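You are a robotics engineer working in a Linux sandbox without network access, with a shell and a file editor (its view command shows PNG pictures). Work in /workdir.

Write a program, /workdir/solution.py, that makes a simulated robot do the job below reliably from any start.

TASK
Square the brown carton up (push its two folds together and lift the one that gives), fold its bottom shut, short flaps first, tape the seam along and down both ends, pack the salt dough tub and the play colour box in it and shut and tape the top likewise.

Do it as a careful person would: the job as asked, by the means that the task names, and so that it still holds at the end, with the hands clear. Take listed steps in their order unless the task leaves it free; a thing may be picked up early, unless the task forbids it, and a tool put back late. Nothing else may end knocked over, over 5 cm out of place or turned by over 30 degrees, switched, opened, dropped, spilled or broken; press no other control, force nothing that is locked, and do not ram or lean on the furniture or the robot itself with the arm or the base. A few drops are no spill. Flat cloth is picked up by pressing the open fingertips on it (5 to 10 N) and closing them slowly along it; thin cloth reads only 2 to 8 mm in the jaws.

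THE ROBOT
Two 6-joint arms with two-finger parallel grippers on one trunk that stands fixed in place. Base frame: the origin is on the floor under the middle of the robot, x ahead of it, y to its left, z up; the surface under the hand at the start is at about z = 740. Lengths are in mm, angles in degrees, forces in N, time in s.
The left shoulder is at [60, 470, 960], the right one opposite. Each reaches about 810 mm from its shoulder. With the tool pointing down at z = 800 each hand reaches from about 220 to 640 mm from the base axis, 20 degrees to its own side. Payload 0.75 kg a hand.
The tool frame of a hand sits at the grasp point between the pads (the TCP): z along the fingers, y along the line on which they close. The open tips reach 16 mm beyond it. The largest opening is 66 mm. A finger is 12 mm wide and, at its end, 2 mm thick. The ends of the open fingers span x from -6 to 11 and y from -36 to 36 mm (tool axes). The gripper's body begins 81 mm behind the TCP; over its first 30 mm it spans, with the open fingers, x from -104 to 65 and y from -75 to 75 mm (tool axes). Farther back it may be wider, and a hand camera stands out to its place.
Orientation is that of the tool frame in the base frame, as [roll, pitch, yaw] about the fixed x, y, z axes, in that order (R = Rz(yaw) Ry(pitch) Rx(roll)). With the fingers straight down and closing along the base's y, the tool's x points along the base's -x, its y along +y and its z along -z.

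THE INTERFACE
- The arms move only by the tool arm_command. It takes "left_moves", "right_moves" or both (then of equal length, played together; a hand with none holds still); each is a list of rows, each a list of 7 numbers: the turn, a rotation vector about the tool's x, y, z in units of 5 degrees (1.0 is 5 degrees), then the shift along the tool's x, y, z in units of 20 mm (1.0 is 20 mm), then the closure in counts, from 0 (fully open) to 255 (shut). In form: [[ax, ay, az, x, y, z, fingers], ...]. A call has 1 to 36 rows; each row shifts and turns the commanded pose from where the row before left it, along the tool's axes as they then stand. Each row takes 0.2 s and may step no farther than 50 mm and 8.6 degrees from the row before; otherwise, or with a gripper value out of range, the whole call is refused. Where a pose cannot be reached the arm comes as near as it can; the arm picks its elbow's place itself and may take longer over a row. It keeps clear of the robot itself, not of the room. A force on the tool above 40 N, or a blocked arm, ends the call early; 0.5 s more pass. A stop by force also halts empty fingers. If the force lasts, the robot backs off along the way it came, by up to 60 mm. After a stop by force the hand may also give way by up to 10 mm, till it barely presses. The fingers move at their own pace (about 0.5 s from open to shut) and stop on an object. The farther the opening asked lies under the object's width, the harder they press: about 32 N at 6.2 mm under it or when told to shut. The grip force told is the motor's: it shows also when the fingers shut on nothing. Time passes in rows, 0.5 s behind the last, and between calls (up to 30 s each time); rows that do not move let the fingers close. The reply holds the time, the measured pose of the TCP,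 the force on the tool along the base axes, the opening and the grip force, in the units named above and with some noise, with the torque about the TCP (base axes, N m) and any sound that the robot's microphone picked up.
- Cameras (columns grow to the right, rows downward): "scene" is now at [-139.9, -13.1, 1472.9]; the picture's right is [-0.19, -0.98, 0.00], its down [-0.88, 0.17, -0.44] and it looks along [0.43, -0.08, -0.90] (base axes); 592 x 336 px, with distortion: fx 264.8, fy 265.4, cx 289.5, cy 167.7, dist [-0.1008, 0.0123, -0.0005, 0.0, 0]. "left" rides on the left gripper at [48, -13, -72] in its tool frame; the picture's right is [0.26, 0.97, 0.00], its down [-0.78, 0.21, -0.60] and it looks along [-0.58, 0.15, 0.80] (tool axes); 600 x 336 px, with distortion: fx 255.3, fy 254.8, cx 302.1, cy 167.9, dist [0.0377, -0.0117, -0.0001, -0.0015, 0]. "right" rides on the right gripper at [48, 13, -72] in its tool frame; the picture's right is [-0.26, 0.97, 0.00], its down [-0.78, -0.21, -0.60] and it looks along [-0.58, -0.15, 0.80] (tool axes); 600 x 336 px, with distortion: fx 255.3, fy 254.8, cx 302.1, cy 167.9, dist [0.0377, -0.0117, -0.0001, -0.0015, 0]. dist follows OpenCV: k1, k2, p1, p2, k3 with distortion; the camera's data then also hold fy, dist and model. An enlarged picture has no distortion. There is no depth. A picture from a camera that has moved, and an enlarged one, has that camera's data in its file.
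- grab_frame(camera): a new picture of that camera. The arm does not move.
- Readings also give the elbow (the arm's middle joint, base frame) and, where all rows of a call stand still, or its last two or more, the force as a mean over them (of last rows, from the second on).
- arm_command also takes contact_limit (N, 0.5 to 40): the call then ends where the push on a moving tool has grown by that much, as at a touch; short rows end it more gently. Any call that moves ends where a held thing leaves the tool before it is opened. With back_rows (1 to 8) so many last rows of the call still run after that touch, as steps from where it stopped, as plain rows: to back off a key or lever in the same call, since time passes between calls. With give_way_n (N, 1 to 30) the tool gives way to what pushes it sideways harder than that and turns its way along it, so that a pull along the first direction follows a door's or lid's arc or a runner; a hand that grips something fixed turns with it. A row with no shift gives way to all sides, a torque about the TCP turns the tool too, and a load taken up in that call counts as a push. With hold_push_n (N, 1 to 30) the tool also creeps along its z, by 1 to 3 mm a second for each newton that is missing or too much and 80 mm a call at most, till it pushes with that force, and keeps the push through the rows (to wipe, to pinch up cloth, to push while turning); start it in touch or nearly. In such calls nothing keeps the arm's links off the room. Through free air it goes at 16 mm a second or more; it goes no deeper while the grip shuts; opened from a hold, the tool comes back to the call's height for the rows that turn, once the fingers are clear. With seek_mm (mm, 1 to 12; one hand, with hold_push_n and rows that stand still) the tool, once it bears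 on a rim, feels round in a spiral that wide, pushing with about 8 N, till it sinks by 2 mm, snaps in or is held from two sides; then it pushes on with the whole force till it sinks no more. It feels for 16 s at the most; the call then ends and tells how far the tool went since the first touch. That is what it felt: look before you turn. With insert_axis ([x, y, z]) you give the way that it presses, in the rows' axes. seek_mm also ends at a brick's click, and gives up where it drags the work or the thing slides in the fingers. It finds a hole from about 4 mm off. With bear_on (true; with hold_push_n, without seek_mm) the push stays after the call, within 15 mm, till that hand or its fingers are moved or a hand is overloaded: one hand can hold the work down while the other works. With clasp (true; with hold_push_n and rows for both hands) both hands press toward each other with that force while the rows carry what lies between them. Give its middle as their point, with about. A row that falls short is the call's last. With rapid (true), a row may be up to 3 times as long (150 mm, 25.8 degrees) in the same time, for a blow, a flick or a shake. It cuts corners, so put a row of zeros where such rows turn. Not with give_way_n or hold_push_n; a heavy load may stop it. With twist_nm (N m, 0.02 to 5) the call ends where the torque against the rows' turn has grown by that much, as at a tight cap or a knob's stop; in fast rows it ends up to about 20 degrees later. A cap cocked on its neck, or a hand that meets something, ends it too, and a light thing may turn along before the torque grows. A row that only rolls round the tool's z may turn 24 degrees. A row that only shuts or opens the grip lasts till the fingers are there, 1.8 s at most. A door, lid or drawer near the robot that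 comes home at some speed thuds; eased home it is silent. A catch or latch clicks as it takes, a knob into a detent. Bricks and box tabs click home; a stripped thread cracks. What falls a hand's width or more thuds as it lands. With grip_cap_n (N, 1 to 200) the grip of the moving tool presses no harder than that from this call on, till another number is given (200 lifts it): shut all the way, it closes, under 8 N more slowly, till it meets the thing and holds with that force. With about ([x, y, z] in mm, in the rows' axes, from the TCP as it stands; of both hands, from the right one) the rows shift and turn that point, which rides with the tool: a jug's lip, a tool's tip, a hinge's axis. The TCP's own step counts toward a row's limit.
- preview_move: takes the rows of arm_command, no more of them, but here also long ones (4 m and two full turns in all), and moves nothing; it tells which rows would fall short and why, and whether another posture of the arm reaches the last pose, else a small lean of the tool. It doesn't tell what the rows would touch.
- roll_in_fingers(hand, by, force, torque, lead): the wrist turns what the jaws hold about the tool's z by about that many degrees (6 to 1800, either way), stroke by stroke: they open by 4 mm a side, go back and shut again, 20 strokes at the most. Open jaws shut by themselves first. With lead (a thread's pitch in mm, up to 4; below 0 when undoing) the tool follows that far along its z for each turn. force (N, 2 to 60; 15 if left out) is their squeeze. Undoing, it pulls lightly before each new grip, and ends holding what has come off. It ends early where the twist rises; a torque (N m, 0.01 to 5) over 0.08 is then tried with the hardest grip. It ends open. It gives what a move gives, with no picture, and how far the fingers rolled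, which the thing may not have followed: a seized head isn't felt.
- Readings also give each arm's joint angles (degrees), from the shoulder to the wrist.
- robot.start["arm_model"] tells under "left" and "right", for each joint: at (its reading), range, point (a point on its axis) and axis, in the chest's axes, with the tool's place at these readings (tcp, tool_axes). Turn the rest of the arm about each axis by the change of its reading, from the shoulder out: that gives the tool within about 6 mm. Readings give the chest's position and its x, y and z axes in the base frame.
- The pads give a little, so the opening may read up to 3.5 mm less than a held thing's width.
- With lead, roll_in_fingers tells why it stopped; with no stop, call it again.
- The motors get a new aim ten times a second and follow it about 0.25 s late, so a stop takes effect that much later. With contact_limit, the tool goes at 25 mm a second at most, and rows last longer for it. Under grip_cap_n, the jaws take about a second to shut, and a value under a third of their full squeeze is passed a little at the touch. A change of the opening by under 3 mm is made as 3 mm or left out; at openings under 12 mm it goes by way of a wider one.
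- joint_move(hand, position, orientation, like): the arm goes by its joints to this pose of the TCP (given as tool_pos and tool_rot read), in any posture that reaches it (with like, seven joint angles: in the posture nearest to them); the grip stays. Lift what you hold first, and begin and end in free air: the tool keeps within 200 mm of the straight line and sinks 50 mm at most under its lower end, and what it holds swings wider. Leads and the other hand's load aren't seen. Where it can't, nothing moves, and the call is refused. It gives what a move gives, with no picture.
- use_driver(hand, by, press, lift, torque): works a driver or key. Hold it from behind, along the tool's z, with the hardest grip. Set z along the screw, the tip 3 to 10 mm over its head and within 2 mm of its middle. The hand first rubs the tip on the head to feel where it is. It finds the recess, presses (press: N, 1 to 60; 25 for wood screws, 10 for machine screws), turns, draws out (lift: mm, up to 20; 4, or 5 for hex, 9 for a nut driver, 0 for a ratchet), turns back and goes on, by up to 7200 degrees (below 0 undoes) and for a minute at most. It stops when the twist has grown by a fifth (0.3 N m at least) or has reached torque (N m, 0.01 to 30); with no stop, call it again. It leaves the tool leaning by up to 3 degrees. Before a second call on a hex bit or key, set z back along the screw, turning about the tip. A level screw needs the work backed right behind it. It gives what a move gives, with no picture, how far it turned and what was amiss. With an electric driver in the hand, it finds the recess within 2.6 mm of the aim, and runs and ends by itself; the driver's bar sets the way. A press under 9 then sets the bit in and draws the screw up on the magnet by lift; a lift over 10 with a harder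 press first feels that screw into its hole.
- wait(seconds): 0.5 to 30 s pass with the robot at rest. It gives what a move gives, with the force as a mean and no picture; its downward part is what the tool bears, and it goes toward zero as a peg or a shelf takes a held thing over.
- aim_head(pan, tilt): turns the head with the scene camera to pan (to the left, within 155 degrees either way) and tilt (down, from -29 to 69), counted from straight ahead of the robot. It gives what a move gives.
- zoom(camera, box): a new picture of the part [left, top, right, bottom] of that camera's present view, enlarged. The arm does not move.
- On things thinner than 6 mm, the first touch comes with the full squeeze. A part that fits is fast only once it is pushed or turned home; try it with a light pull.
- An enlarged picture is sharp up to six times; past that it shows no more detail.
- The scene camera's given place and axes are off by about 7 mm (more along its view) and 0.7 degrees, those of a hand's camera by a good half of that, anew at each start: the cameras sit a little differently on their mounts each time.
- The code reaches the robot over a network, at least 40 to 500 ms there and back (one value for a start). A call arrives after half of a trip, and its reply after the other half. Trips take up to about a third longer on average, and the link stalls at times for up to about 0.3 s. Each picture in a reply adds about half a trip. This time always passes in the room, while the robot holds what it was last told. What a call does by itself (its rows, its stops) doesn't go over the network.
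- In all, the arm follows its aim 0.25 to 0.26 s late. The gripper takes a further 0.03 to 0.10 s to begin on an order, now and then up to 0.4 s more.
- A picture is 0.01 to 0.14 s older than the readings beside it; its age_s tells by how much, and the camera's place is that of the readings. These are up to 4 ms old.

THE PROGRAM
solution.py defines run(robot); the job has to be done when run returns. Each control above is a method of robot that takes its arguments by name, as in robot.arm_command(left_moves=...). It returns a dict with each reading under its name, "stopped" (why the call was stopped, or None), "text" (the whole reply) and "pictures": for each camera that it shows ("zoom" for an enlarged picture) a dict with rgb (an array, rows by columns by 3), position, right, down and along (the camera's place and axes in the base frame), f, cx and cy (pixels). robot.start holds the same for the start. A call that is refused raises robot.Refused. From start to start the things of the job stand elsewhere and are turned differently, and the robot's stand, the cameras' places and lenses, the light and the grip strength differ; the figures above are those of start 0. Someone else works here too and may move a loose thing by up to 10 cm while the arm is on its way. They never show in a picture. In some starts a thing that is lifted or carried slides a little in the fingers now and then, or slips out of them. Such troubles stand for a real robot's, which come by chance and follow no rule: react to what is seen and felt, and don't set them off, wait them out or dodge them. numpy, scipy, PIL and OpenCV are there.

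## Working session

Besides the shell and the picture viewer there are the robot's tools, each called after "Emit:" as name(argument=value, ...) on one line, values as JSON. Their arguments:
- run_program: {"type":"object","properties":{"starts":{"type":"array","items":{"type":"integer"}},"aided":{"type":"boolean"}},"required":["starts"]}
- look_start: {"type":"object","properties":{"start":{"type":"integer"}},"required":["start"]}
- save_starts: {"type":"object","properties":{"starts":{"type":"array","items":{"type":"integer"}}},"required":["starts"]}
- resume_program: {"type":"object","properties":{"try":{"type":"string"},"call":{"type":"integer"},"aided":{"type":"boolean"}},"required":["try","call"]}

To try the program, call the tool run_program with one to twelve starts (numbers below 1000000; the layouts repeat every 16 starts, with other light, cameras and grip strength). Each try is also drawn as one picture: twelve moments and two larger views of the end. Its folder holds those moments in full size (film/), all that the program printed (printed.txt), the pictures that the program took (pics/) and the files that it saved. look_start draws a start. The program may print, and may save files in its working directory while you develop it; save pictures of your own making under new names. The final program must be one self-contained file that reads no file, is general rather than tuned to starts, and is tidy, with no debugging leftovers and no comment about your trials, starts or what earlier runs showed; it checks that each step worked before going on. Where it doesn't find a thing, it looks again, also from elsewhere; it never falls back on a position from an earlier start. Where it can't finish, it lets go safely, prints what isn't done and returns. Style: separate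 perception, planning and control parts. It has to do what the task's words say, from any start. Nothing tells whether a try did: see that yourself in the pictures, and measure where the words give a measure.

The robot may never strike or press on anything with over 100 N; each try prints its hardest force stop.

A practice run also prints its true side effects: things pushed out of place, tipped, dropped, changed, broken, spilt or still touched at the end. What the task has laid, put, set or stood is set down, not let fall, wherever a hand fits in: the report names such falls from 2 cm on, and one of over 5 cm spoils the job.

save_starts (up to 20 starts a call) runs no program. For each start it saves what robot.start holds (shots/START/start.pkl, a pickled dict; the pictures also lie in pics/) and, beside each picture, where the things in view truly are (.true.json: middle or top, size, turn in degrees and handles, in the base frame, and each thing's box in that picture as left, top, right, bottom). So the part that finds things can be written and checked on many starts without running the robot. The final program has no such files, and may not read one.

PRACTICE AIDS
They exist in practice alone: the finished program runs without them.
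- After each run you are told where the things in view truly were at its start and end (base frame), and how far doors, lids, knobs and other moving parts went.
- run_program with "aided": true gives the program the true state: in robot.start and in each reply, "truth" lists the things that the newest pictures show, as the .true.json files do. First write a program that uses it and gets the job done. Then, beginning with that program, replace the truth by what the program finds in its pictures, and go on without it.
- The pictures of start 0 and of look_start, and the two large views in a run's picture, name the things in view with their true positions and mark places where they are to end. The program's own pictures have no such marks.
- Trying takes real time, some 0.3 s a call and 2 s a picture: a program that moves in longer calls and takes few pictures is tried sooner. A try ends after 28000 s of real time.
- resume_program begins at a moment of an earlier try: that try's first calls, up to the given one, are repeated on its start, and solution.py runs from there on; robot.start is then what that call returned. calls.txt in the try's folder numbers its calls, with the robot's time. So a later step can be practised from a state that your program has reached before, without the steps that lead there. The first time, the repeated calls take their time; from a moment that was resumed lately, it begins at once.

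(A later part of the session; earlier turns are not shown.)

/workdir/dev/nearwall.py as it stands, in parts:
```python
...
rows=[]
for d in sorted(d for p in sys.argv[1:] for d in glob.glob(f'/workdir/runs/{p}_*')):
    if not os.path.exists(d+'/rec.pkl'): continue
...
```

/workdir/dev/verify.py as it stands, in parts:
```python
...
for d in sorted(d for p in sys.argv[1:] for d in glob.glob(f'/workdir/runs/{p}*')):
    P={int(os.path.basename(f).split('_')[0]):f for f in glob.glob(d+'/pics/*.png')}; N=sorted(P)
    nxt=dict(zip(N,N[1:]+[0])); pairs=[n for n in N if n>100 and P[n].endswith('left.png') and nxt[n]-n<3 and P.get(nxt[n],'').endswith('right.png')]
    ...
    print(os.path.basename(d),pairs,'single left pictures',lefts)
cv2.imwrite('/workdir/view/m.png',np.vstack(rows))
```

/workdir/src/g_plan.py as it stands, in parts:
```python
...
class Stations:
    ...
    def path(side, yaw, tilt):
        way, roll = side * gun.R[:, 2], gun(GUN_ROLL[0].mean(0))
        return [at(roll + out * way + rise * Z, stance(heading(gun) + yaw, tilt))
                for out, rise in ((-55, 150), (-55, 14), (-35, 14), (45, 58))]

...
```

```bash
cd /workdir && grep -n "^class \|^def \|    def " solution.py | sed -n 60,400p | awk '{$1=$1};1' | cut -c1-90 | tail -150
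```

```text
1097:def as_standing(place):
1102:def raising_route(place, goal):
1110:def leaning(carton, along, across, closing):
1115:def short_flap(side, angle, reach, across):
1122:def short_flap_pinch(carton, side, angle, reach):
1128:def dragging_hand(carton, station):
1135:def long_flap(side, angle, reach, along):
1142:def flap_holder(carton, angle, reach):
1151:def gun_grip(place, zero):
1162:def gun_hold(hang):
1167:def gun_raised(grip, angle, held=GUN_HANDLE):
1173:def gun_shown(carton):
1178:def gun_lifted(grip):
1184:def gun_turning(start, end):
1191:def under(gun):
1197:def toppling(room, gun, home):
1201: def path(side, yaw, tilt):
1206: def merit(choice):
1214:def upended(place, angle):
1220:def fetching(room, gun, home):
1222: def paths(spin, tilt, skew):
1230: def merit(choice):
1237:def taping_gun(carton, along, height, lean):
1242:def taping_shortfall(carton, hold):
1248:def end_viewpoint(carton, hand):
1253:def side_holder(carton):
1262:class Clasp:
1265: def __init__(self, middle, tilt=26.0, roll=0.0, opening=66.0, force=8.0):
1268: def pose(self, hand, out=0.0):
1277:def between(corners, step, spin):
1286:def shifting_route(carton, station):
1303:def flipping_route(carton, height):
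1311:def flipping_ease(room, carton, height):
1318:def flipping_place(room, packing):
1320: def merit(option):
1332:def closure(opening):
1336:class Load:
1339: def __init__(self, weight=0.0, centre=(0, 0, 0), point=(0, 0, 0)):
1342: def wrench(self, R, push):
1347:class Arm:
1352: def __init__(self, hand, reading):
1358: def read(self, reading):
1365: def told(self, q):
1369: def yielding(self, q):
1372: def felt_command(self):
1377: def measured_joints(self):
1381: def rebase(self, command=None):
1389: def row_to(self, aim):
1397: def row(self, command):
1406: def point(self, local=TIP):
1410:class Rig:
1413: def __init__(self, robot):
1420: def call(self, name, **arguments):
1429: def set_zeros(self, calibration):
1435: def swing(self, arm, pose):
1445: def move(self, paths, step=30.0, spin=6.0, ease=True, **options):
1464: def travel(self, goals, **options):
1474: def send(self, rows, **options):
1478: def check(self, *moved):
1485: def play(self, moments, **options):
1496: def recover(self, *moved):
1506: def resync(self, arm):
1512: def settle(self, *arms, within=1.5, tries=3):
1526: def grip(self, arm, closure, **options):
1531: def press(self, arm, push):
1536: def touch(self, arm, depth, force=3.5):
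1558:class Job:
1561: def __init__(self, robot):
1568: def persist(self, attempt, tries, trouble, *arms):
1582: def back_off(self, *arms):
1603: def give_up(self):
1613: def calibrate(self):
1630: def survey(self):
1639: def room(self, *without, carton=None):
1643: def find(self, thing):
1658: def unmoved(self, thing):
1663: def rest(self, *arms):
1674: def pick(self, arm, thing, bites):
1690: def seize(self, arm, thing, grip):
1701: def holds(self, arm, thing):
1704: def check_hold(self, arm, thing):
1708: def let_go(self, arm, opening=66):
1713: def set_down(self, arm, pose):
1718: def stand_tub(self, place):
1734: def packing_station(self, thing, place):
1739: def park(self, thing):
1741: def attempt(count):
1756: def ease(spot):
1772: def make_room(self):
1778: def slide_carton(self):
1782: def attempt(_):
1803: def lift_fold(self, place, angle, height):
1825: def squeeze(angle, force):
1851: def overbend(self, place, angle, furthest):
1879: def square_up(self):
1885: def attempt(count):
1904: def raise_carton(self, place, goal):
1924: def stand_up(self):
1928: def attempt(count):
1940: def felt(self, arm):
1944: def drag(self, arm, side, goal):
1958: def leave_flap(self, arm, side, angle):
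1963: def crease_short_flaps(self, lower):
1978: def fold_short_flaps(self):
1982: def near(angle, reach, force=0.0):
1987: def far(angle, reach, force=0.0, across=-36, tilt=None, lean=0):
2007: def fold_long_flaps(self):
2011: def shut_finger(angle, reach, force=0.0):
2016: def outer_finger(angle, reach, force=0.0):
2049: def flaps_held(self):
2052: def hold_flaps(self, lower):
2067: def fold_flaps(self, lower):
2069: def attempt(count):
2082: def topple_gun(self, gun):
2090: def fetch_gun(self, gun):
2110: def find_gun(self):
2112: def attempt(_):
2129: def grip_gun(self):
2148: def take_gun(self):
2160: def show_gun(self):
2175: def return_gun(self):
2192: def tidy_gun(self):
2194: def attempt(count):
2202: def roll(self, along, height, lean, forward=0.0, down=0.0, step=6):
2212: def catch_tape(self):
2230: def tape_far_edge(self, light, firm):
2244: def roll_on_top(self, along, top, lean, force):
2253: def make_way(self):
2265: def tape_seam(self, wall, top):
2278: def tape_near_end(self, top):
2298: def lay_tape(self):
2310: def ready_gun(self, lower):
2312: def attempt(count):
2325: def taped(self):
2337: def tape(self, lower):
2339: def attempt(_):
2349: def clasp(self, clasp, share=0.0, out=0.0, rise=0.0, drift=None, **options):
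2357: def spread(self, clasp):
2362: def carry(self, route):
2385: def see_carton(self, upper, lower, *elsewhere):
2394: def bring(self, station, upper, lower, leeway=0.0):
2396: def attempt(count):
2410: def bring_back(self):
2414: def flip(self):
2418: def attempt(count):
2427: def stow(self, thing):
2443: def pack(self, thing):
2445: def attempt(count):
2456: def steps(self):
2467:def run(robot):
```

```bash
cd /workdir && sed -n 2080,2478p solution.py
```

```text
    # ---- taping

    def topple_gun(self, gun):
        """Tip the gun over from its edge."""
        path, self.right.closure = toppling(self.room(GUN), gun, self.gun_home), SHUT
        self.rig.travel({self.right: path[0]})
        self.rig.move({self.right: path[1] + 50 * Z})
        self.rig.move({self.right: path[1]}, step=8, contact_limit=20)
        self.rig.move({self.right: path[2:]}, step=7)

    def fetch_gun(self, gun):
        """Upend the gun by its handle, whichever side it lies on, and lay it on its side plate where it belongs."""
        rig, arm = self.rig, self.right
        (rising, sinking), arm.closure = fetching(self.room(GUN), gun, self.gun_home), closure(56)
        rig.travel({arm: rising[0] + 2 * HOVER})
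        rig.move({arm: rising[0] + 45 * Z})
        rig.settle(arm)
        rig.move({arm: rising[0]}, step=8, contact_limit=20)
        self.taken[arm] = FALLEN_GUN, rising[0]
        rig.grip(arm, SHUT, grip_cap_n=12)
        self.check_hold(arm, FALLEN_GUN)
        arm.load = Load(GUN_WEIGHT)
        rig.move({arm: rising[1:]}, step=15)
        rig.move({arm: arm.aim + 30 * Z}, step=10, grip_cap_n=200)
        rig.travel({arm: sinking[0] + 45 * Z}, step=15)
        rig.move({arm: sinking[:2]}, step=10)
        arm.load = Load(0.5 * GUN_WEIGHT)
        rig.move({arm: sinking[2:]}, step=12, grip_cap_n=12)
        self.let_go(arm, 50)

    def find_gun(self):
        """Find the gun. If it has fallen, first lay it on its side plate again, near where it belongs."""
        def attempt(_):
            self.rig.swing(self.right, posture('right', ASIDE))
            gun = self.eyes.fallen_gun()
            if gun is None and self.left.push.any():
                self.back_off(self.left)
                gun = self.eyes.fallen_gun()
            self.rig.swing(self.right, REST['right'])
            if gun is None or gun.R[2, 2] > 0.9 and close_to(gun, self.gun_home, 90, 50):
                self.places[GUN] = self.gun_home if gun is None else under(gun)
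                return True
            (self.topple_gun if abs(gun.R[2, 2]) < 0.5 else self.fetch_gun)(gun)
            self.rest(self.right)
        if self.gun_fell and self.gun_home is not None:
            self.persist(attempt, 9, 'the fallen tape gun cannot be picked up', self.right)
        self.gun_fell = False
        return self.find(GUN)

    def grip_gun(self):
        """Shut the right hand on the lying gun's handle. Gives where the gun lay."""
        rig, arm, place = self.rig, self.right, self.find_gun()
        for _ in range(3):
            arm.closure, aimed = closure(50), place
            rig.travel({arm: gun_grip(aimed, arm.zero) + HOVER})
            place = self.eyes.find(GUN, 'right', aimed) or self.eyes.find(GUN, near=aimed) or aimed
            if close_to(place, aimed, 15, 8):
                place = aimed
                break
        self.places[GUN], grip = place, gun_grip(place, arm.zero)
        rig.move({arm: grip + 30 * Z})
        rig.move({arm: grip}, step=8)
        rig.settle(arm)
        self.taken[arm] = GUN, grip
        rig.grip(arm, SHUT, grip_cap_n=200)
        self.check_hold(arm, GUN)
        return place

    def take_gun(self):
        """Grip the gun's handle, let the gun swing down about it on its toe, and bring it upright."""
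        rig, arm = self.rig, self.right
        place = self.grip_gun()
        self.gun_home, self.hold, grip = self.gun_home or place, None, self.taken[arm][1]
        rig.grip(arm, SHUT, grip_cap_n=12)
        arm.load = Load(0.6 * GUN_WEIGHT)
        rig.move({arm: [gun_raised(grip, angle) for angle in np.linspace(0, GUN_HANG, 6)[1:]]}, step=15)
        rig.settle(arm)
        rig.grip(arm, SHUT, grip_cap_n=200)
        self.show_gun()

    def show_gun(self):
        """Bring the gun before the head, and see how it hangs in the fingers."""
        rig, arm, shown = self.rig, self.right, gun_shown(self.carton)
        high = lambda pose: pose + (self.carton.p[2] + 280 - pose(TIP)[2]) * Z
        arm.push, arm.trim, arm.load = np.zeros(3), np.zeros(6), Load(GUN_WEIGHT)
        if self.hold is None:
            rig.move({arm: [arm.aim + 20 * Z, gun_lifted(arm.aim)]}, step=15)
            rig.move({arm: gun_turning(arm.aim, shown)}, spin=8)
            self.hold = gun_hold(GUN_HANG + 4)
        elif np.linalg.norm(arm.aim.p - shown.p) > 30:
            rig.move({arm: [high(arm.aim), high(shown + vec(-40, 90, 0)), shown]}, step=20, spin=5)
        self.check_hold(arm, GUN)
        self.hold = self.eyes.gun_hold(arm.pose, self.hold) or self.hold
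        arm.load = Load(GUN_WEIGHT, self.hold.inverse()(GUN_CENTRE), self.hold.inverse()(ROLLER))

    def return_gun(self):
        """Set the gun on its toe where it belongs, and let it down on its side."""
        rig, arm = self.rig, self.right
        self.show_gun()
        grip, hold = gun_grip(self.gun_home, arm.zero), self.hold
        hang = np.degrees(np.arctan2(hold.R[0, 2], -hold.R[2, 2]))
        lowered = lambda angle: gun_raised(grip, angle, hold(TIP))
        rig.move({arm: gun_turning(arm.aim, gun_lifted(lowered(hang)))}, spin=8)
        rig.move({arm: [lowered(hang) + 30 * Z, lowered(hang - 2)]}, step=12)
        arm.load = Load(0.6 * GUN_WEIGHT)
        rig.move({arm: lowered(hang - 6)}, step=8, grip_cap_n=12)
        rig.move({arm: [lowered(angle) for angle in np.linspace(hang - 6, 4, 5)[1:]]}, step=12)
        arm.load = Load()
        rig.move({arm: lowered(0)}, step=4)
        self.let_go(arm, 50)
        self.rest(arm)

    def tidy_gun(self):
        """Put the gun back, and see that it lies where it belongs."""
        def attempt(count):
            if self.right not in self.taken:
                if close_to(self.find_gun(), self.gun_home, 18 + 5 * count, 9 + 3 * count):
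                    return True
                self.take_gun()
            self.return_gun()
        self.persist(attempt, 6, 'the tape gun is not back in its place')

    def roll(self, along, height, lean, forward=0.0, down=0.0, step=6):
        """Take the gun's roller to a place at the seam, pressing forward and down. Gives where it seems to be."""
        left, right, carton = self.left, self.right, self.felt(self.right)
        right.push = carton.R @ vec(forward, 0, -down)
        paths = {right: taping_gun(carton, along, height, lean) * self.hold}
        if left.push.any():
            left.push, paths[left] = carton.R @ vec(-0.6 * forward, 0, left.push[2]), left.aim
        self.rig.move(paths, step=step, spin=4)
        return (carton.inverse() * right.pose * self.hold.inverse())(ROLLER)

    def catch_tape(self):
        """Press the tape's end on the far wall and roll it up toward the edge.

        Gives where the wall seems to be under a light and under a firm push, which the gun yields to."""
        rig, roll = self.rig, self.roll
        for lean, force in ((-18, 7), (-24, 8), (-18, 10)):
            roll(-WALL - 15, -5, lean, step=10)
            rig.settle(self.right)
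            light = roll(-WALL, -5, lean, 4)[0]
            firm = min(roll(light, -2, lean, force)[0], -WALL + 8)
            rig.heard = ''
            firm = roll(firm, 30, -18, force)[0]
            if 'rip' in rig.heard.split('snap')[-1]:
                rig.heard = ''
                return light, firm
            roll(-WALL - 15, 30, -18)
        raise Stopped('the tape does not catch on the wall')

    def tape_far_edge(self, light, firm):
        """Roll the tape up the far wall and over its edge. Gives the height at which the roller seems to run on top."""
        roll, onto = self.roll, light + 30
        edge = next((height for height in range(41, 80, 4) if roll(firm - 2, height, -18, 6)[0] > firm + 4), 80)
        roll(light + 4, edge + 10, -12, 3)
        for height in range(edge + 12, 100, 5):
            if roll(onto, height, -4, 1)[0] > onto - 9:
                break
        top = roll(onto, max(edge - 2, LID + 4), 2, 0.5, 4)[2]
        top = roll(onto, top, 8, 1, 12)[2]
        if not LID - 9 < top < LID + 28:
            raise Stopped('the roller does not get on top')
        return top

    def roll_on_top(self, along, top, lean, force):
        """Roll on along the seam. Gives the height at which the roller seems to run; None beyond the near edge."""
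        reached, aside, height = self.roll(along, top, lean, 2 if lean < 20 else 1, force)
        if reached > 95 and height < top - 5:
            return None
        if abs(aside) > 22 or abs(height - top) > 14:
            raise Stopped('the roller has left the seam')
        return height if lean < 30 else top

    def make_way(self):
        """Take the left hand off the seam, and hold the carton down beside it."""
        rig, left, carton = self.rig, self.left, self.carton
        holder, left.push = side_holder(self.felt(left)), np.zeros(3)
        rig.move({left: left.aim + carton.R @ vec(20, -10, 45)})
        left.closure = SHUT
        rig.move({left: [holder + carton.R @ vec(35, -30, 40), holder + 12 * Z]})
        rig.settle(left)
        for force in (8, 22):
            left.push = -force * Z
            rig.move({left: holder}, step=5)

    def tape_seam(self, wall, top):
        """Roll the tape along the seam and round the near edge. Gives the height at which the roller seemed to run."""
        for along in (-55, -30):
            top = self.roll_on_top(along, top, 8, 12)
        self.make_way()
        for way, lean, force in ((122, 8, 12), (162, 14, 13), (193, 26, 13), (191, 44, 9), (191, 58, 8),
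                                 (201, 58, 9), (210, 58, 9), (219, 58, 8), (228, 58, 7)):
            height = self.roll_on_top(wall + way, top, lean, force)
            if height is None:
                break
            top = height
        return top

    def tape_near_end(self, top):
        """Roll the tape down the near wall from just under its edge. True if the tape has not torn till there.

        The gun swings down in the fingers as it is pressed on this wall, so the hand rises meanwhile."""
        roll = self.roll
        for landing in (top - 19, top - 25, top - 31):
            roll(WALL + 4, landing, 60)
            self.rig.settle(self.right)
            wall = roll(WALL - 2, landing + 2, 60, -3)[0]
            for rise in (8, 12):
                wall = roll(wall - 2, landing + rise, 60, -6)[0] if wall > WALL - 27 else wall
            if wall > WALL - 27 and roll(wall, top - 31, 60, -6)[2] < top - 19:
                break
            roll(WALL + 8, top, 60)
        else:
            raise Stopped('the roller does not get on the near wall')
        whole = 'snap' not in self.rig.heard
        roll(wall, top - 50, 60, -6)
        return whole

    def lay_tape(self):
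        """Roll the tape up the far end, along the seam and down the near end, and cut it. True if it is whole."""
        rig, left = self.rig, self.left
        light, firm = self.catch_tape()
        whole = self.tape_near_end(self.tape_seam(light, self.tape_far_edge(light, firm)))
        for along, height, lean in ((WALL + 8, 10, 58), (150, 25, 48), (160, 90, 30)):
            self.roll(along, height, lean)
        left.push = np.zeros(3)
        rig.move({left: [left.aim + 25 * Z, left.aim + self.carton.R @ vec(40, -130, 80)]})
        self.rest(left)
        return whole

    def ready_gun(self, lower):
        """Hold the flaps shut with the left hand, and bring the gun before the far end with the right one."""
        def attempt(count):
            if self.gun_fell:
                self.find_gun()
            if not self.left.push.any():
                self.hold_flaps(lower)
            self.carton = self.eyes.shut_carton(self.carton, lower)
            self.take_gun()
            if taping_shortfall(self.carton, self.hold) > 8 + 5 * count:
                return self.back_off(*self.arms)
            self.roll(-190, 30, 0, step=15)
            return True
        self.persist(attempt, 6, 'the tape gun does not stay in the hand', self.right)

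    def taped(self):
        """Whether tape shows along the seam and down both ends."""
        if not self.eyes.seam_taped(self.carton):
            return False
        poses = {arm: end_viewpoint(self.carton, arm.hand) for arm in self.arms}
        self.left.closure = self.right.closure = OPEN
        self.rig.travel({arm: pose + 60 * Z for arm, pose in poses.items()})
        self.rig.move(poses)
        shows = all(self.eyes.end_taped(self.carton, hand) for hand in HANDS)
        self.rest(*self.arms)
        return shows

    def tape(self, lower):
        """Tape the shut flaps, and again if the tape has torn or does not show."""
        def attempt(_):
            self.ready_gun(lower)
            whole = self.lay_tape()
            self.tidy_gun()
            self.carton = self.eyes.shut_carton(self.carton, lower)
            return whole and self.taped()
        self.persist(attempt, 6, 'the tape does not hold')

    # ---- moving the carton between both hands

    def clasp(self, clasp, share=0.0, out=0.0, rise=0.0, drift=None, **options):
        """Take both hands to their places in a clasp, pressing toward each other with a share of its force."""
        paths = {}
        for arm in self.arms:
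            arm.push = -SIDE[arm.hand] * share * clasp.force * clasp.middle.R[:, 0]
            paths[arm] = clasp.pose(arm.hand, out) + (self.floor[arm] + rise) * Z + (drift[arm] if drift else 0)
        self.rig.move(paths, **options)

    def spread(self, clasp):
        """How much farther apart than they are aimed the clasping hands stand."""
        left, right = (arm.point() - arm.aim(TIP) for arm in self.arms)
        return (left - right) @ clasp.middle.R[:, 0]

    def carry(self, route):
        """Take the carton along a route of clasps, making up for how the arms trail; stop if it gets away."""
        arms, clasp = self.arms, route[0]
        self.left.closure = self.right.closure = closure(clasp.opening)
        self.rig.travel({arm: clasp.pose(arm.hand, 35) + 120 * Z for arm in arms})
        self.clasp(clasp, out=25, rise=20)
        self.clasp(clasp, out=15)
        self.rig.settle(*arms)
        for share in (0.2, 0.6, 1):
            self.clasp(clasp, share, step=4)
        drift = {arm: np.zeros(3) for arm in arms}
        for clasp in route[1:] if abs(self.spread(clasp)) < 14 else ():
            self.clasp(clasp, 1, drift=drift, step=10, spin=5, ease=False)
            if self.spread(clasp) < -16:
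                break
            apart = clasp.middle.R[:, 0] * self.spread(clasp) / 2
            for arm in arms:
                drift[arm] = 0.4 * drift[arm] - 0.6 * (arm.point() - arm.aim(TIP) - SIDE[arm.hand] * apart)
        self.clasp(clasp, 0.3, drift=drift)
        self.clasp(clasp, out=18, rise=5, drift=drift, step=5)
        self.clasp(clasp, out=35, rise=TABLE + 210 - clasp.middle.p[2])
        self.rest(*arms)

    def see_carton(self, upper, lower, *elsewhere):
        """Find the standing carton again, where it was or at other places where it may be."""
        for place in (*elsewhere, self.carton):
            seen = self.eyes.carton(place, upper, lower)
            if seen is not None:
                self.carton = seen
                return seen
        raise Failed('the carton is not to be seen standing')

    def bring(self, station, upper, lower, leeway=0.0):
        """Bring the standing carton to a station: by a flap if its top is open, else between both hands."""
        def attempt(count):
            carton, slack = self.see_carton(upper, lower, *[station][:count]), leeway + min(12 + 6 * count, 30)
            if close_to(carton, station, slack, slack / 2):
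                return True
            if upper == SHUT_END:
                return self.carry(shifting_route(carton, station))
            hand, side = dragging_hand(carton, station)
            arm = self.rig.arms[hand]
            self.drag(arm, side, station)
            self.rig.settle(arm, within=3)
            self.leave_flap(arm, side, 0)
            self.rest(arm)
        self.persist(attempt, 6, 'the carton does not come along')

    def bring_back(self):
        """Bring the carton, open at the top, to the taping station."""
        self.bring(self.stations.taping, OPEN_END, SHUT_END, 12)

    def flip(self):
        """Turn the carton over between both hands."""
        station, height = flipping_place(Room(self.map, self.places), self.stations.packing)

        def attempt(count):
            if count and not self.eyes.seam_taped(self.see_carton(SHUT_END, OPEN_END)):
                return self.see_carton(OPEN_END, SHUT_END)
            self.bring(station, SHUT_END, OPEN_END)
            self.carry(flipping_route(self.carton, height))
        self.persist(attempt, 5, 'the carton does not turn over')

    # ---- packing

    def stow(self, thing):
        """Set the tub or the box on the carton's floor."""
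        rig, arm = self.rig, self.left
        self.pick(arm, thing, [PACKING[thing]])
        rig.move({arm: [arm.aim + 15 * Z, arm.aim + OVER_RIM]}, step=15)
        self.see_carton(OPEN_END, SHUT_END)
        pose = stowing(self.felt(arm), thing)
        rig.travel({arm: pose + OVER_RIM}, step=20)
        rig.move({arm: pose + 75 * Z}, step=15)
        rig.settle(arm)
        self.set_down(arm, pose)
        self.let_go(arm, min(66, arm.opening + 13))
        rig.move({arm: [arm.aim + 30 * Z, arm.aim + OVER_RIM - 30 * Z]}, step=12)
        arm.closure = OPEN
        self.rest(arm)

    def pack(self, thing):
        """Put the tub or the box into the carton, and see that it is there."""
        def attempt(count):
            carton = self.see_carton(OPEN_END, SHUT_END)
            if count and self.eyes.inside(thing, carton):
                return True
            self.park(thing)
            if packing_ease(self.room(thing), thing, self.places[thing]) < 5:
                self.bring(self.packing_station(thing, self.places[thing])[0], OPEN_END, SHUT_END)
            self.stow(thing)
        self.persist(attempt, 6, f'the {thing.name} does not get into the carton')
        del self.places[thing]

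    def steps(self):
        """The steps in their order, each with its name."""
        return [('look round', self.calibrate), ('find the things', self.survey), ('make room', self.make_room),
                ('slide the carton into reach', self.slide_carton), ('square the carton up', self.square_up),
                ('stand it on its head', self.stand_up), ('fold its bottom shut', lambda: self.fold_flaps(OPEN_END)),
                ('tape its bottom', lambda: self.tape(OPEN_END)), ('turn it over', self.flip),
                ('pack the tub', lambda: self.pack(TUB)), ('pack the box', lambda: self.pack(BOX)),
                ('bring it back', self.bring_back), ('fold its top shut', lambda: self.fold_flaps(SHUT_END)),
                ('tape its top', lambda: self.tape(SHUT_END))]


def run(robot):
    """Do the whole job; where a step fails for good, let go and tell what is left undone."""
    job = Job(robot)
    steps = job.steps()
    for done, (_, step) in enumerate(steps):
        try:
            step()
        except Exception as trouble:
            job.give_up()
            print(f'Stopped: {trouble}. Not done: ' + '; '.join(name for name, _ in steps[done:]) + '.')
            return
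    print('The carton is packed, and taped at the bottom and the top.')
```

```bash
cd /workdir && cat > dev/sheet.py <<'E'
"""sheet.py run first last [cols]: the run's own pictures in that range, small"""
import sys,glob,os,cv2,numpy as np
d='/workdir/runs/'+sys.argv[1]; a,b=int(sys.argv[2]),int(sys.argv[3]); cols=int(sys.argv[4]) if len(sys.argv)>4 else 6
F=sorted((int(os.path.basename(f).split('_')[0]),f) for f in glob.glob(d+'/pics/*.png'))
ims=[]
for n,f in F:
    if a<=n<=b:
        im=cv2.resize(cv2.imread(f),(240,136),interpolation=cv2.INTER_AREA); cv2.putText(im,str(n),(2,14),0,.5,(0,255,255),1,cv2.LINE_AA); ims.append(im)
ims+=[np.zeros_like(ims[0])]*(-len(ims)%cols)
cv2.imwrite(sys.argv[5] if len(sys.argv)>5 else '/workdir/view/m.png',np.vstack([np.hstack(ims[i:i+cols]) for i in range(0,len(ims),cols)])); print(len(ims))
E
python3 dev/sheet.py 169_start1019 487 548 4 view/a.png; python3 dev/sheet.py 169_start1021 200 467 6 view/b.png
```

```text
8
24
```

View /workdir/view/a.png

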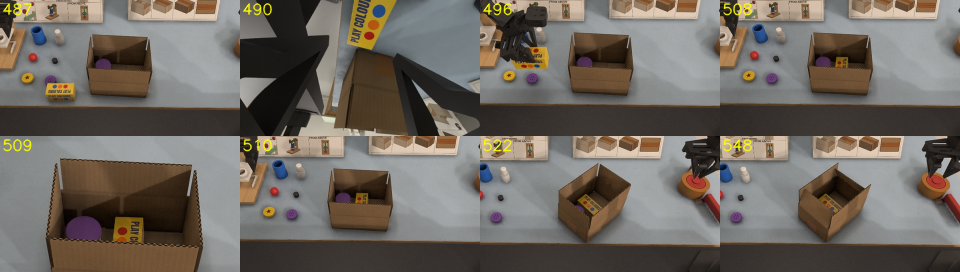

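View /workdir/view/b.png

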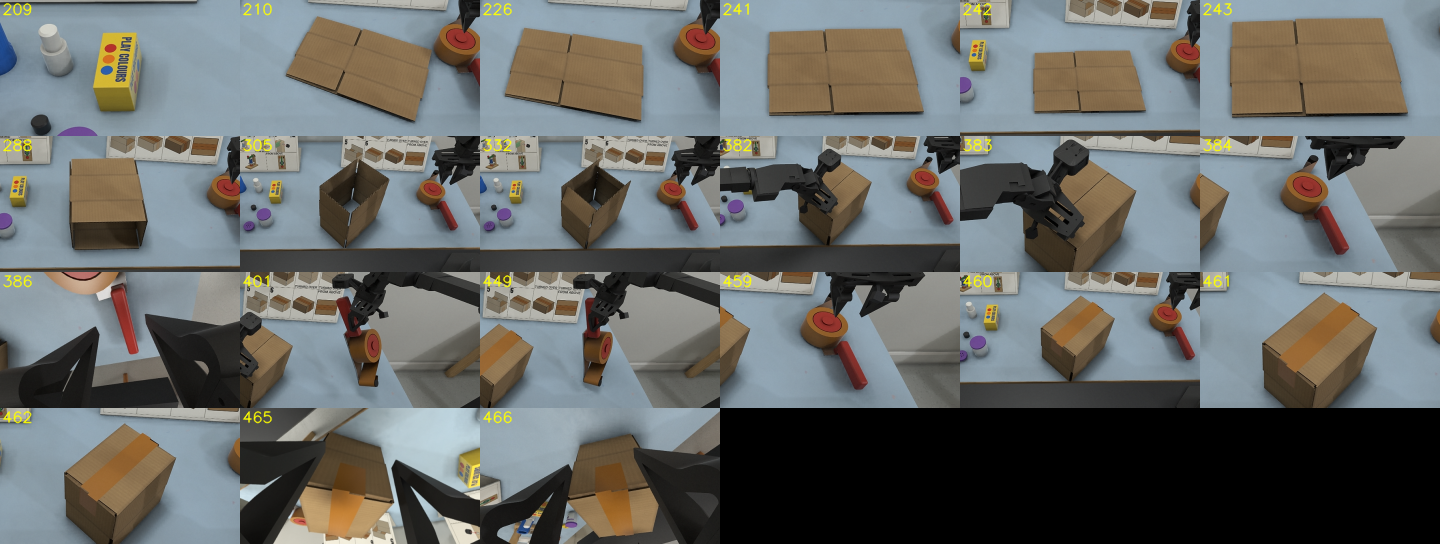

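```bash
cd /workdir && python3 dev/sheet.py 169_start1021 55 209 7 view/a.png; sed -n 1636,1777p solution.py
```

```text
56
        for arm in self.arms:
            self.rig.swing(arm, REST[arm.hand])

    def room(self, *without, carton=None):
        places = {thing: place for thing, place in self.places.items() if thing not in without}
        return Room(self.map, places, carton or self.carton)

    def find(self, thing):
        """Find a thing on the table: from the head, and failing that from the hands."""
        place = self.eyes.find(thing, near=self.places.get(thing))
        for arm, q in product(self.arms, VIEWPOINTS[[4, 5]]):
            if place is None and arm not in self.taken and not arm.push.any():
                back = arm.aim
                self.rig.grip(arm, OPEN)
                self.rig.swing(arm, posture(arm.hand, q))
                place = self.eyes.find(thing, arm.hand) or self.eyes.find(thing)
                self.rig.swing(arm, back)
        if place is None:
            raise Failed(f'the {thing.name} is not to be seen')
        self.places[thing] = place
        return place

    def unmoved(self, thing):
        """Whether a thing shows where it was last seen or set down."""
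        place = self.eyes.find(thing, near=self.places[thing])
        return place is not None and np.linalg.norm(place.p - self.places[thing].p) < 15

    def rest(self, *arms):
        """Raise these hands and take them out of the head's sight of the work."""
        for arm in arms:
            arm.push, arm.trim = np.zeros(3), np.zeros(6)
        self.rig.move({arm: arm.aim + max(0, (930 if self.carton else 900) - arm.aim(TIP)[2]) * Z for arm in arms})
        self.rig.travel({arm: REST[arm.hand] for arm in arms})
        for arm in arms:
            self.rig.resync(arm)

    # ---- taking and setting down the tub and the box

    def pick(self, arm, thing, bites):
        """Grip the tub or the box where it stands. Gives the bite that was taken."""
        rig, place = self.rig, self.places[thing]
        arm.closure = OPEN
        for _ in range(4):
            ease, bite, yaw = best_grip(self.room(thing, FLAT_CARTON), arm.hand, thing, place, bites)
            if ease < -16:
                raise Stopped(f'the {thing.name} stands out of reach')
            rig.travel({arm: bite.viewpoint(place, yaw)})
            before, place = place, self.eyes.find(thing, arm.hand, place) or self.find(thing)
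            self.places[thing] = place
            if np.linalg.norm(place.p - before.p) < 15:
                break
        self.seize(arm, thing, bite.grip(place, yaw + wrap(heading(place) - heading(before), 180)))
        return bite

    def seize(self, arm, thing, grip):
        """Lower the open hand round the tub or the box, and shut it."""
        rig = self.rig
        rig.move({arm: [grip + HOVER, grip + 45 * Z]})
        rig.settle(arm, within=3)
        rig.move({arm: grip}, step=5, contact_limit=20)
        rig.settle(arm)
        self.taken[arm] = thing, grip
        rig.grip(arm, SHUT, grip_cap_n=GRIP_FORCE)
        self.check_hold(arm, thing)

    def holds(self, arm, thing):
        return WIDTHS[thing][0] < arm.opening < WIDTHS[thing][1]

    def check_hold(self, arm, thing):
        if not self.holds(arm, thing):
            raise Stopped(f'the {thing.name} is not in the hand')

    def let_go(self, arm, opening=66):
        arm.push, arm.load = np.zeros(3), Load()
        self.rig.grip(arm, closure(opening), grip_cap_n=200)
        self.taken.pop(arm, None)

    def set_down(self, arm, pose):
        """Lower what the hand holds till it stands."""
        self.rig.move({arm: pose + 12 * Z}, step=12)
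        self.rig.touch(arm, 28)

    def stand_tub(self, place):
        """Take the tub that lies on its side, and stand it up where it is."""
        ease, hand, grip, standing = righting(self.room(TUB, FLAT_CARTON), place)
        if ease < -4:
            raise Stopped('the tub lies out of reach')
        arm, lift = self.rig.arms[hand], 1.5 * HOVER
        arm.closure = OPEN
        self.rig.travel({arm: grip + lift})
        self.seize(arm, TUB, grip)
        self.rig.move({arm: grip + lift}, step=15)
        self.rig.travel({arm: standing + lift}, step=20)
        self.taken[arm] = TUB, standing
        self.set_down(arm, standing)
        self.let_go(arm)
        self.rest(arm)

    def packing_station(self, thing, place):
        """The best place for the open carton while a thing is packed from where it stands, and the ease of that."""
        ease = lambda carton: packing_ease(self.room(thing, FLAT_CARTON, carton=carton), thing, place)
        return first_good([self.stations.packing + vec(0, -shift, LID) for shift in (0, 20, 40, 55)], ease, 11)

    def park(self, thing):
        """Stand the tub or the box where the left hand can take it for packing, and out of the way till then."""
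        def attempt(count):
            if count == 3 and self.carton is not None:
                self.bring_back()
            if thing is TUB and (count > 2 or not self.unmoved(TUB)):
                lying = self.eyes.lying_tub(self.map)
                if lying is not None:
                    return self.stand_tub(lying)
            place, room, slack = self.find(thing), self.room(thing, FLAT_CARTON), 5 * count
            out_of_the_way = self.carton is not None or parking_margin(room, self.stations, thing, place) > 2 - slack
            if out_of_the_way and self.packing_station(thing, place)[1] > max(1, 5 - slack):
                return True
            arm = first_good(self.arms, lambda arm: best_grip(room, arm.hand, thing, place, PARKING[thing])[0], 0)[0]
            bite = self.pick(arm, thing, PARKING[thing])
            place, room = self.places[thing], self.room(thing)

            def ease(spot):
                setting = best_grip(room, arm.hand, thing, spot, [bite])[0] + 5
                if arm is self.right or setting < 0:
                    return setting
                return min(setting, self.packing_station(thing, spot)[1])
            spot = first_good(spots(room, self.stations, thing, place, midway=arm is self.right) + [place], ease, 10)[0]
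            grip = bite.grip(spot, best_grip(room, arm.hand, thing, spot, [bite])[2])
            lift = carrying_height(self.room(thing, FLAT_CARTON), thing, place, spot) * Z
            self.rig.move({arm: arm.aim + lift}, step=15)
            self.rig.travel({arm: grip + lift}, step=20)
            self.set_down(arm, grip)
            self.places[thing] = spot
            self.let_go(arm)
            self.rest(arm)
        self.persist(attempt, 8, f'the {thing.name} cannot be moved out of the way')

    def make_room(self):
        self.park(TUB)
        self.park(BOX)

    # ---- squaring the carton up
```

View /workdir/view/a.png

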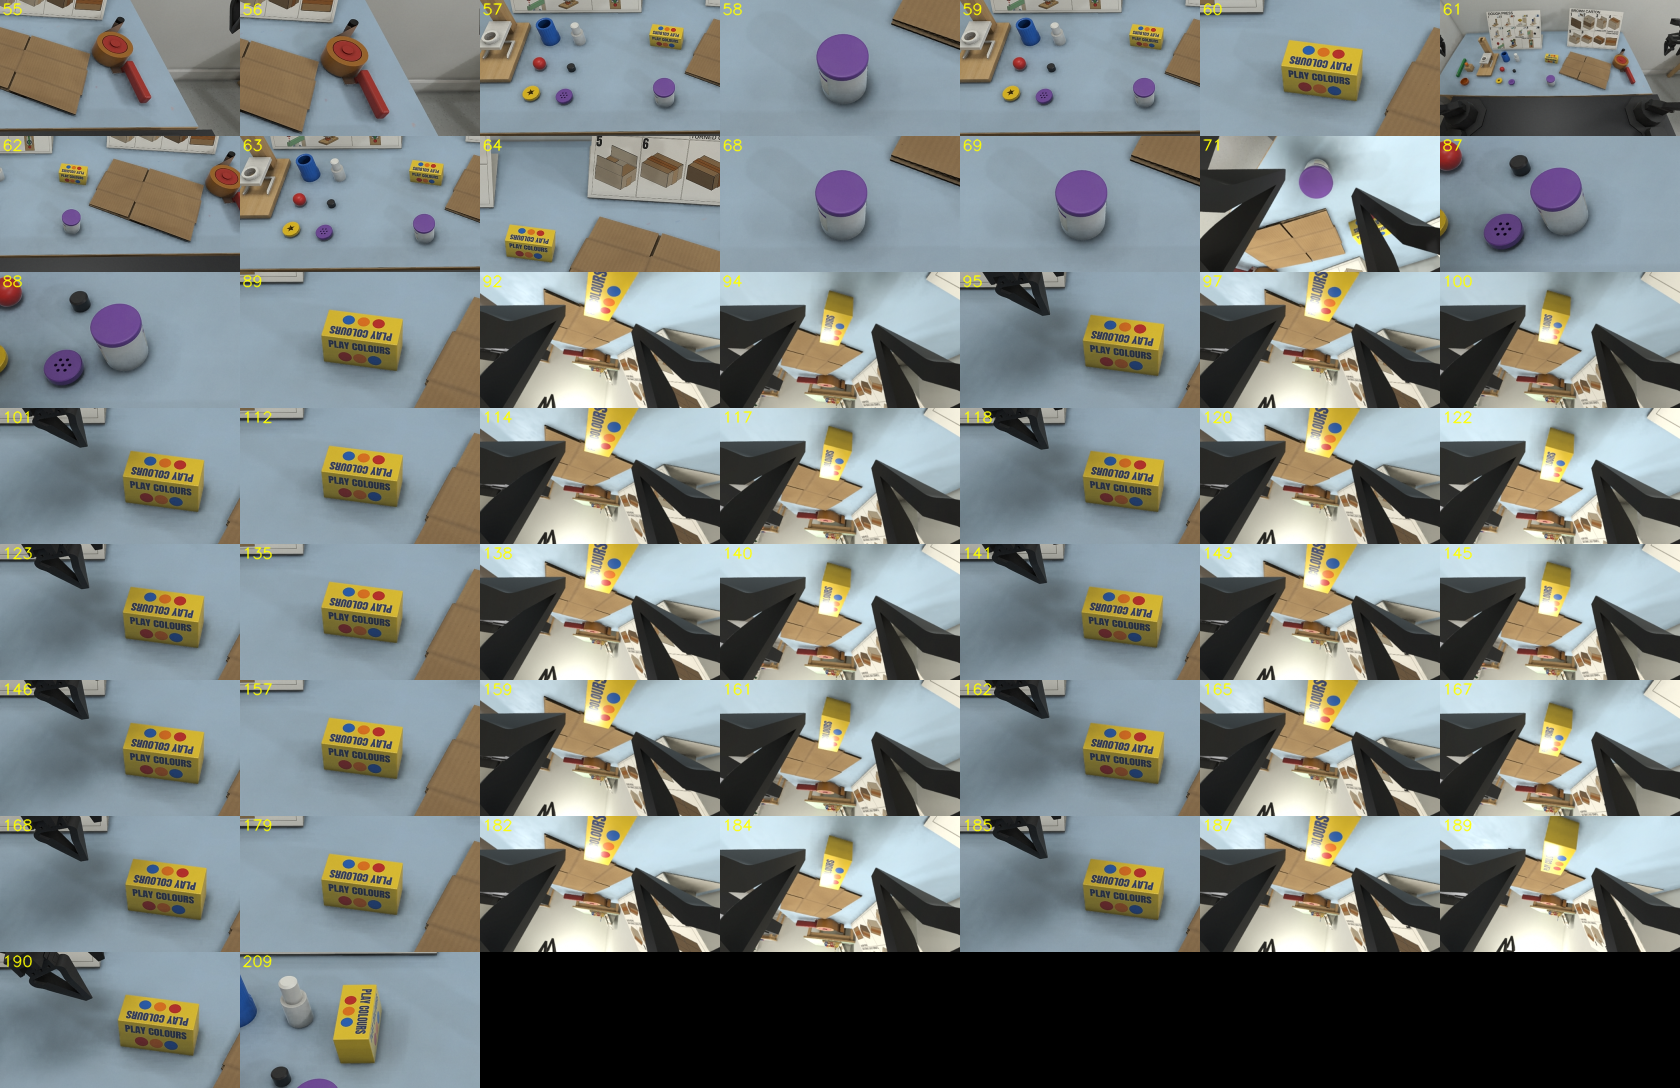

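```bash
cd /workdir && cat dev/b.sh; cat dev/x_full.py; cat dev/sum.sh; ls dev; sed -n 84,125p runs/169_start1021/calls.txt | tr '\n' ';'
```

```text
#!/bin/bash
# build the debugging version: b.sh ["run-prefixes" ck|- -] [until]; an experiment(job) or extra hooks may be given in $X (a file)
cd /workdir; st=""; if [ -n "$1" ] && [ "$1" != - ]; then for p in $1; do for d in runs/$p*; do [ -f $d/ck_$2.txt ] || continue; read n s < $d/ck_$2.txt; st="$st $s"; echo -n "$(basename $d):$n  "; done; done; echo; fi
{ cat src/a_base.py src/d_things.py src/c_calibration.py src/e_sight.py $(ls src/f_*.py 2>/dev/null) src/g_plan.py src/b_control.py src/h_job.py dev/dbg2.py dev/hooks.py $X; echo "STATE='$st'.split()"; echo "UNTIL=${3:-None}"; } > solution.py; python3 -m pyflakes solution.py 2>/dev/null | grep -v "unable to detect\|redefinition\|imported but"; python3 -m py_compile solution.py
def brief():
    b=truebox(); return (str(b[1].round().astype(int)) if b else '')+' '+' '.join(''.join(w[0] for w in n.split()[2:])+'=%.0f'%t['now'] for n,t in sorted(TRUTH.items()) if 'now' in t and 'carton' in n and abs(t['now'])>2.5 and abs(t['now']-90)>3)+' t%d'%TRUTH['brown carton']['tilt']
def carton(tag=''):
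    if tag and 'brown carton' in TRUTH: log('   T',tag,brief())
def wrap_m(cls,name,after=None,before=None):
    f=getattr(cls,name)
    def g(self,*a,**k):
        before and before(self,*a,**k)
        r=f(self,*a,**k); after and after(self,r,*a,**k); return r
    setattr(cls,name,g)
def _zoomed(name,after):
    f=getattr(Eyes,name)
    def g(self,*a,**k):
        z=self.zoom; got=[]
        self.zoom=lambda *aa:(got.append(z(*aa)),got[-1])[1]
        try: r=f(self,*a,**k)
        finally: del self.zoom
        keep(name,got[0].rgb[:,:,::-1]); _pk.dump(_pack((got[0],self.tints,a,dict(TRUTH),r),set()),open(f"{D['calls']:04d}_{name}.pkl",'wb')); after(r,*a,**k); return r
    setattr(Eyes,name,g)
_tc=tape_contrast
FORCE_FAR=False
def tape_contrast(view,table,c,places):
    r=_tc(view,table,c,places); name='seam' if len(places)>5 else 'near' if places[0][0]>0 else 'far'
    _pk.dump(_pack((view,table,c,dict(TRUTH),r),set()),open(f"{D['calls']:04d}_{name}.pkl",'wb')); log('  ',D['calls'],'taped',name,round(float(r),3))
    return 1 if FORCE_FAR and name=='far' else r
def _in(r,thing,c):
    t=TRUTH.get(thing.name); log('  ',D['calls'],'inside',r,t and (true_box().inverse()(t['centre']),t['tilt']))
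_zoomed('inside',_in)
wrap_m(Job,'back_off',before=lambda self,*a:(log('  ',D['calls'],'BACK OFF',repr(D.get('why'))[:110]),keep('backoff',self.eyes.view('scene').rgb[:,:,::-1]),carton('back')))
def _stop_init(self,*a): Exception.__init__(self,*a); D['why']=(_where(),a)
Stopped.__init__=_stop_init
wrap_m(Job,'fold_short_flaps',after=lambda self,r,*a:(self.rig.call('wait',seconds=.5),carton('short')))
wrap_m(Job,'fold_long_flaps',after=lambda self,r:log('   held z',self.felt(self.left).inverse()(self.left.point())))
wrap_m(Job,'survey',after=lambda self,r:log('stations',*[s.p[:2] for s in (self.stations.squaring,self.stations.taping,self.stations.packing)],'edge',self.map.edge))
_wr=within_reach
def within_reach(h,p):
    r=_wr(h,p); d=np.linalg.norm(r.p-p.p)
    if d>3 and D.get('wr')!=_where(): D['wr']=_where(); log('   REACH',h,_where(),round(d))
    return r
def _sq(self,r,place,angle,height):
    log('  ',D['calls'],'lift_fold',round(angle),height,'->','up' if r else 'NO')
wrap_m(Job,'lift_fold',after=_sq)
def _lt(self,r):
    log('  ',D['calls'],'lay_tape',r,D.pop('snaps',[]))
wrap_m(Job,'lay_tape',after=_lt)
_r3=Job.roll
def _roll3(self,*a,**k):
    r=_r3(self,*a,**k)
    if 'snap' in self.rig.reply['text']: D.setdefault('snaps',[]).append(tuple(int(v) for v in a[:2]))
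    return r
Job.roll=_roll3
def gunstr():
    t=TRUTH.get('red tape gun'); return t and f"true {vec(*t['centre'])} y{t['yaw']:.0f} t{t['tilt']:.0f} h{t['handles'][0][2]:.0f}"
def _fg(r,view,table):
    g=r[0]; keep('fallen',draw(view,placed(g,GUN_RED+GUN_ROLL+GUN_TAPE) if g else []))
    if view.focal[0]>700 or not r[1]: log('  ',D['calls'],'fallen',g and (g.p.round(),round(heading(g)),g.R[2].round(1)),r[1],gunstr())
wrap_fn('fallen_gun',_fg)
for _n in ('topple_gun','fetch_gun'): wrap_m(Job,_n,after=lambda self,r,g,_n=_n:log('  ',D['calls'],_n,gunstr()))
Job.gun_fell=False
def tubstr():
    t=TRUTH['salt dough tub']; return f"true {vec(*t['centre'])} tilt {t['tilt']:.0f} yaw {t['yaw']:.0f}"
def _ft(r,view,table,m):
    g=r[0]; keep('ftub',draw(view,placed(g,TUB.marks+TUB_WALL) if g else [])); _pk.dump(_pack((view,table,dict(TRUTH)),set()),open(f"{D['calls']:04d}_ftub.pkl",'wb'))
    log('  ',D['calls'],'ftub',g and (g(0,0,31.5).round(),round(heading(g)-90) if g.R[2,2]<.5 else 'up'),r[1],tubstr())
wrap_fn('fallen_tub',_ft)
wrap_m(Job,'stand_tub',after=lambda self,r,g:log('  ',D['calls'],'stand_tub',tubstr()))
wrap_fn('righting',lambda r,*a:log('   righting',round(r[0]),r[1],round(np.degrees(np.arccos(-r[2].R[2,2])))))
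wrap_m(Job,'carry',after=lambda self,r,route:(log('  ',D['calls'],'carried to',route[-1].middle.p,round(heading(route[-1].middle))),carton('carried')))
wrap_fn('taping_shortfall',lambda r,c,h:r>0 and log('  ',D['calls'],'shortfall',round(r)))
#!/bin/bash
# one line of events a try
cd /workdir; for d in runs/$1_*; do echo -n "$(basename $d | cut -c10-): "; grep -h "BACK OFF\|lay_tape\|taped\|lift_fold\|DONE\|FAIL\|topple\|fetch_gun\|inside\|stand_tub\|CRASH\|Trace\|Error" $d/log.txt | cut -c1-130 | awk '{$1=$1};1' | sed -E 's/taped //; s/lay_tape ([A-Za-z]*).*/LT \1/; s/inside ([A-Za-z]*).*/in \1/; s/lift_fold/LF/; s/^[0-9]+ (seam|near|far|in) /\1 /' | tr '\n' ';' | cut -c1-1100; echo; done
b.sh
base0.py
cal_eval.py
cal_eval2.py
calib_run.py
chk.py
ckmap.py
clasp.py
col2.py
colours.py
cover.py
ctl0.py
cur.py
dbg.py
dbg2.py
ed.py
final.sh
fit2.py
fit3.py
fit_gun.py
fitcal.py
fitk.py
fric.py
hand.py
hand_vox.npz
hooks.py
inside.py
kin.py
l.sh
land.py
last.sh
lay.py
m.sh
mont.py
near.py
nearwall.py
off2.py
off3.py
offline.py
packfit.py
pass.py
pick_views.py
plan1.py
plan2.py
rec.py
rect.py
safe.py
sheet.py
side.py
slip.py
sq.py
sum.sh
t_ftub.py
t_right.py
tails.py
tape2.py
tape_head.py
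test_cal.py
test_cal2.py
test_cal3.py
test_find.py
tidy1.py
tub.py
tubrec.py
unused.py
verify.py
views_run.py
x.sh
x_askew.py
x_collapse.py
x_drop.py
x_full.py
x_lay.py
x_lift.py
x_pack.py
x_retape.py
x_tape.py
x_topple.py
84 125.6 s zoom;85 127.8 s arm_command;86 128.9 s arm_command;87 130.2 s arm_command;88 132.5 s arm_command;89 133.9 s arm_command;90 135.6 s arm_command;91 140.3 s arm_command;92 141.4 s joint_move;93 141.7 s zoom;94 146.8 s arm_command;95 147.2 s grab_frame;96 149.0 s arm_command;97 149.4 s grab_frame;98 150.0 s zoom;99 151.8 s arm_command;100 152.2 s grab_frame;101 154.1 s arm_command;102 154.4 s grab_frame;103 155.0 s zoom;104 157.3 s arm_command;105 158.3 s arm_command;106 159.4 s arm_command;107 160.4 s arm_command;108 162.8 s arm_command;109 164.3 s arm_command;110 165.8 s arm_command;111 170.6 s arm_command;112 171.7 s joint_move;113 172.0 s zoom;114 177.1 s arm_command;115 177.5 s grab_frame;116 179.4 s arm_command;117 179.7 s grab_frame;118 180.3 s zoom;119 182.2 s arm_command;120 182.5 s grab_frame;121 184.4 s arm_command;122 184.7 s grab_frame;123 185.3 s zoom;124 187.6 s arm_command;125 188.6 s arm_command;
```

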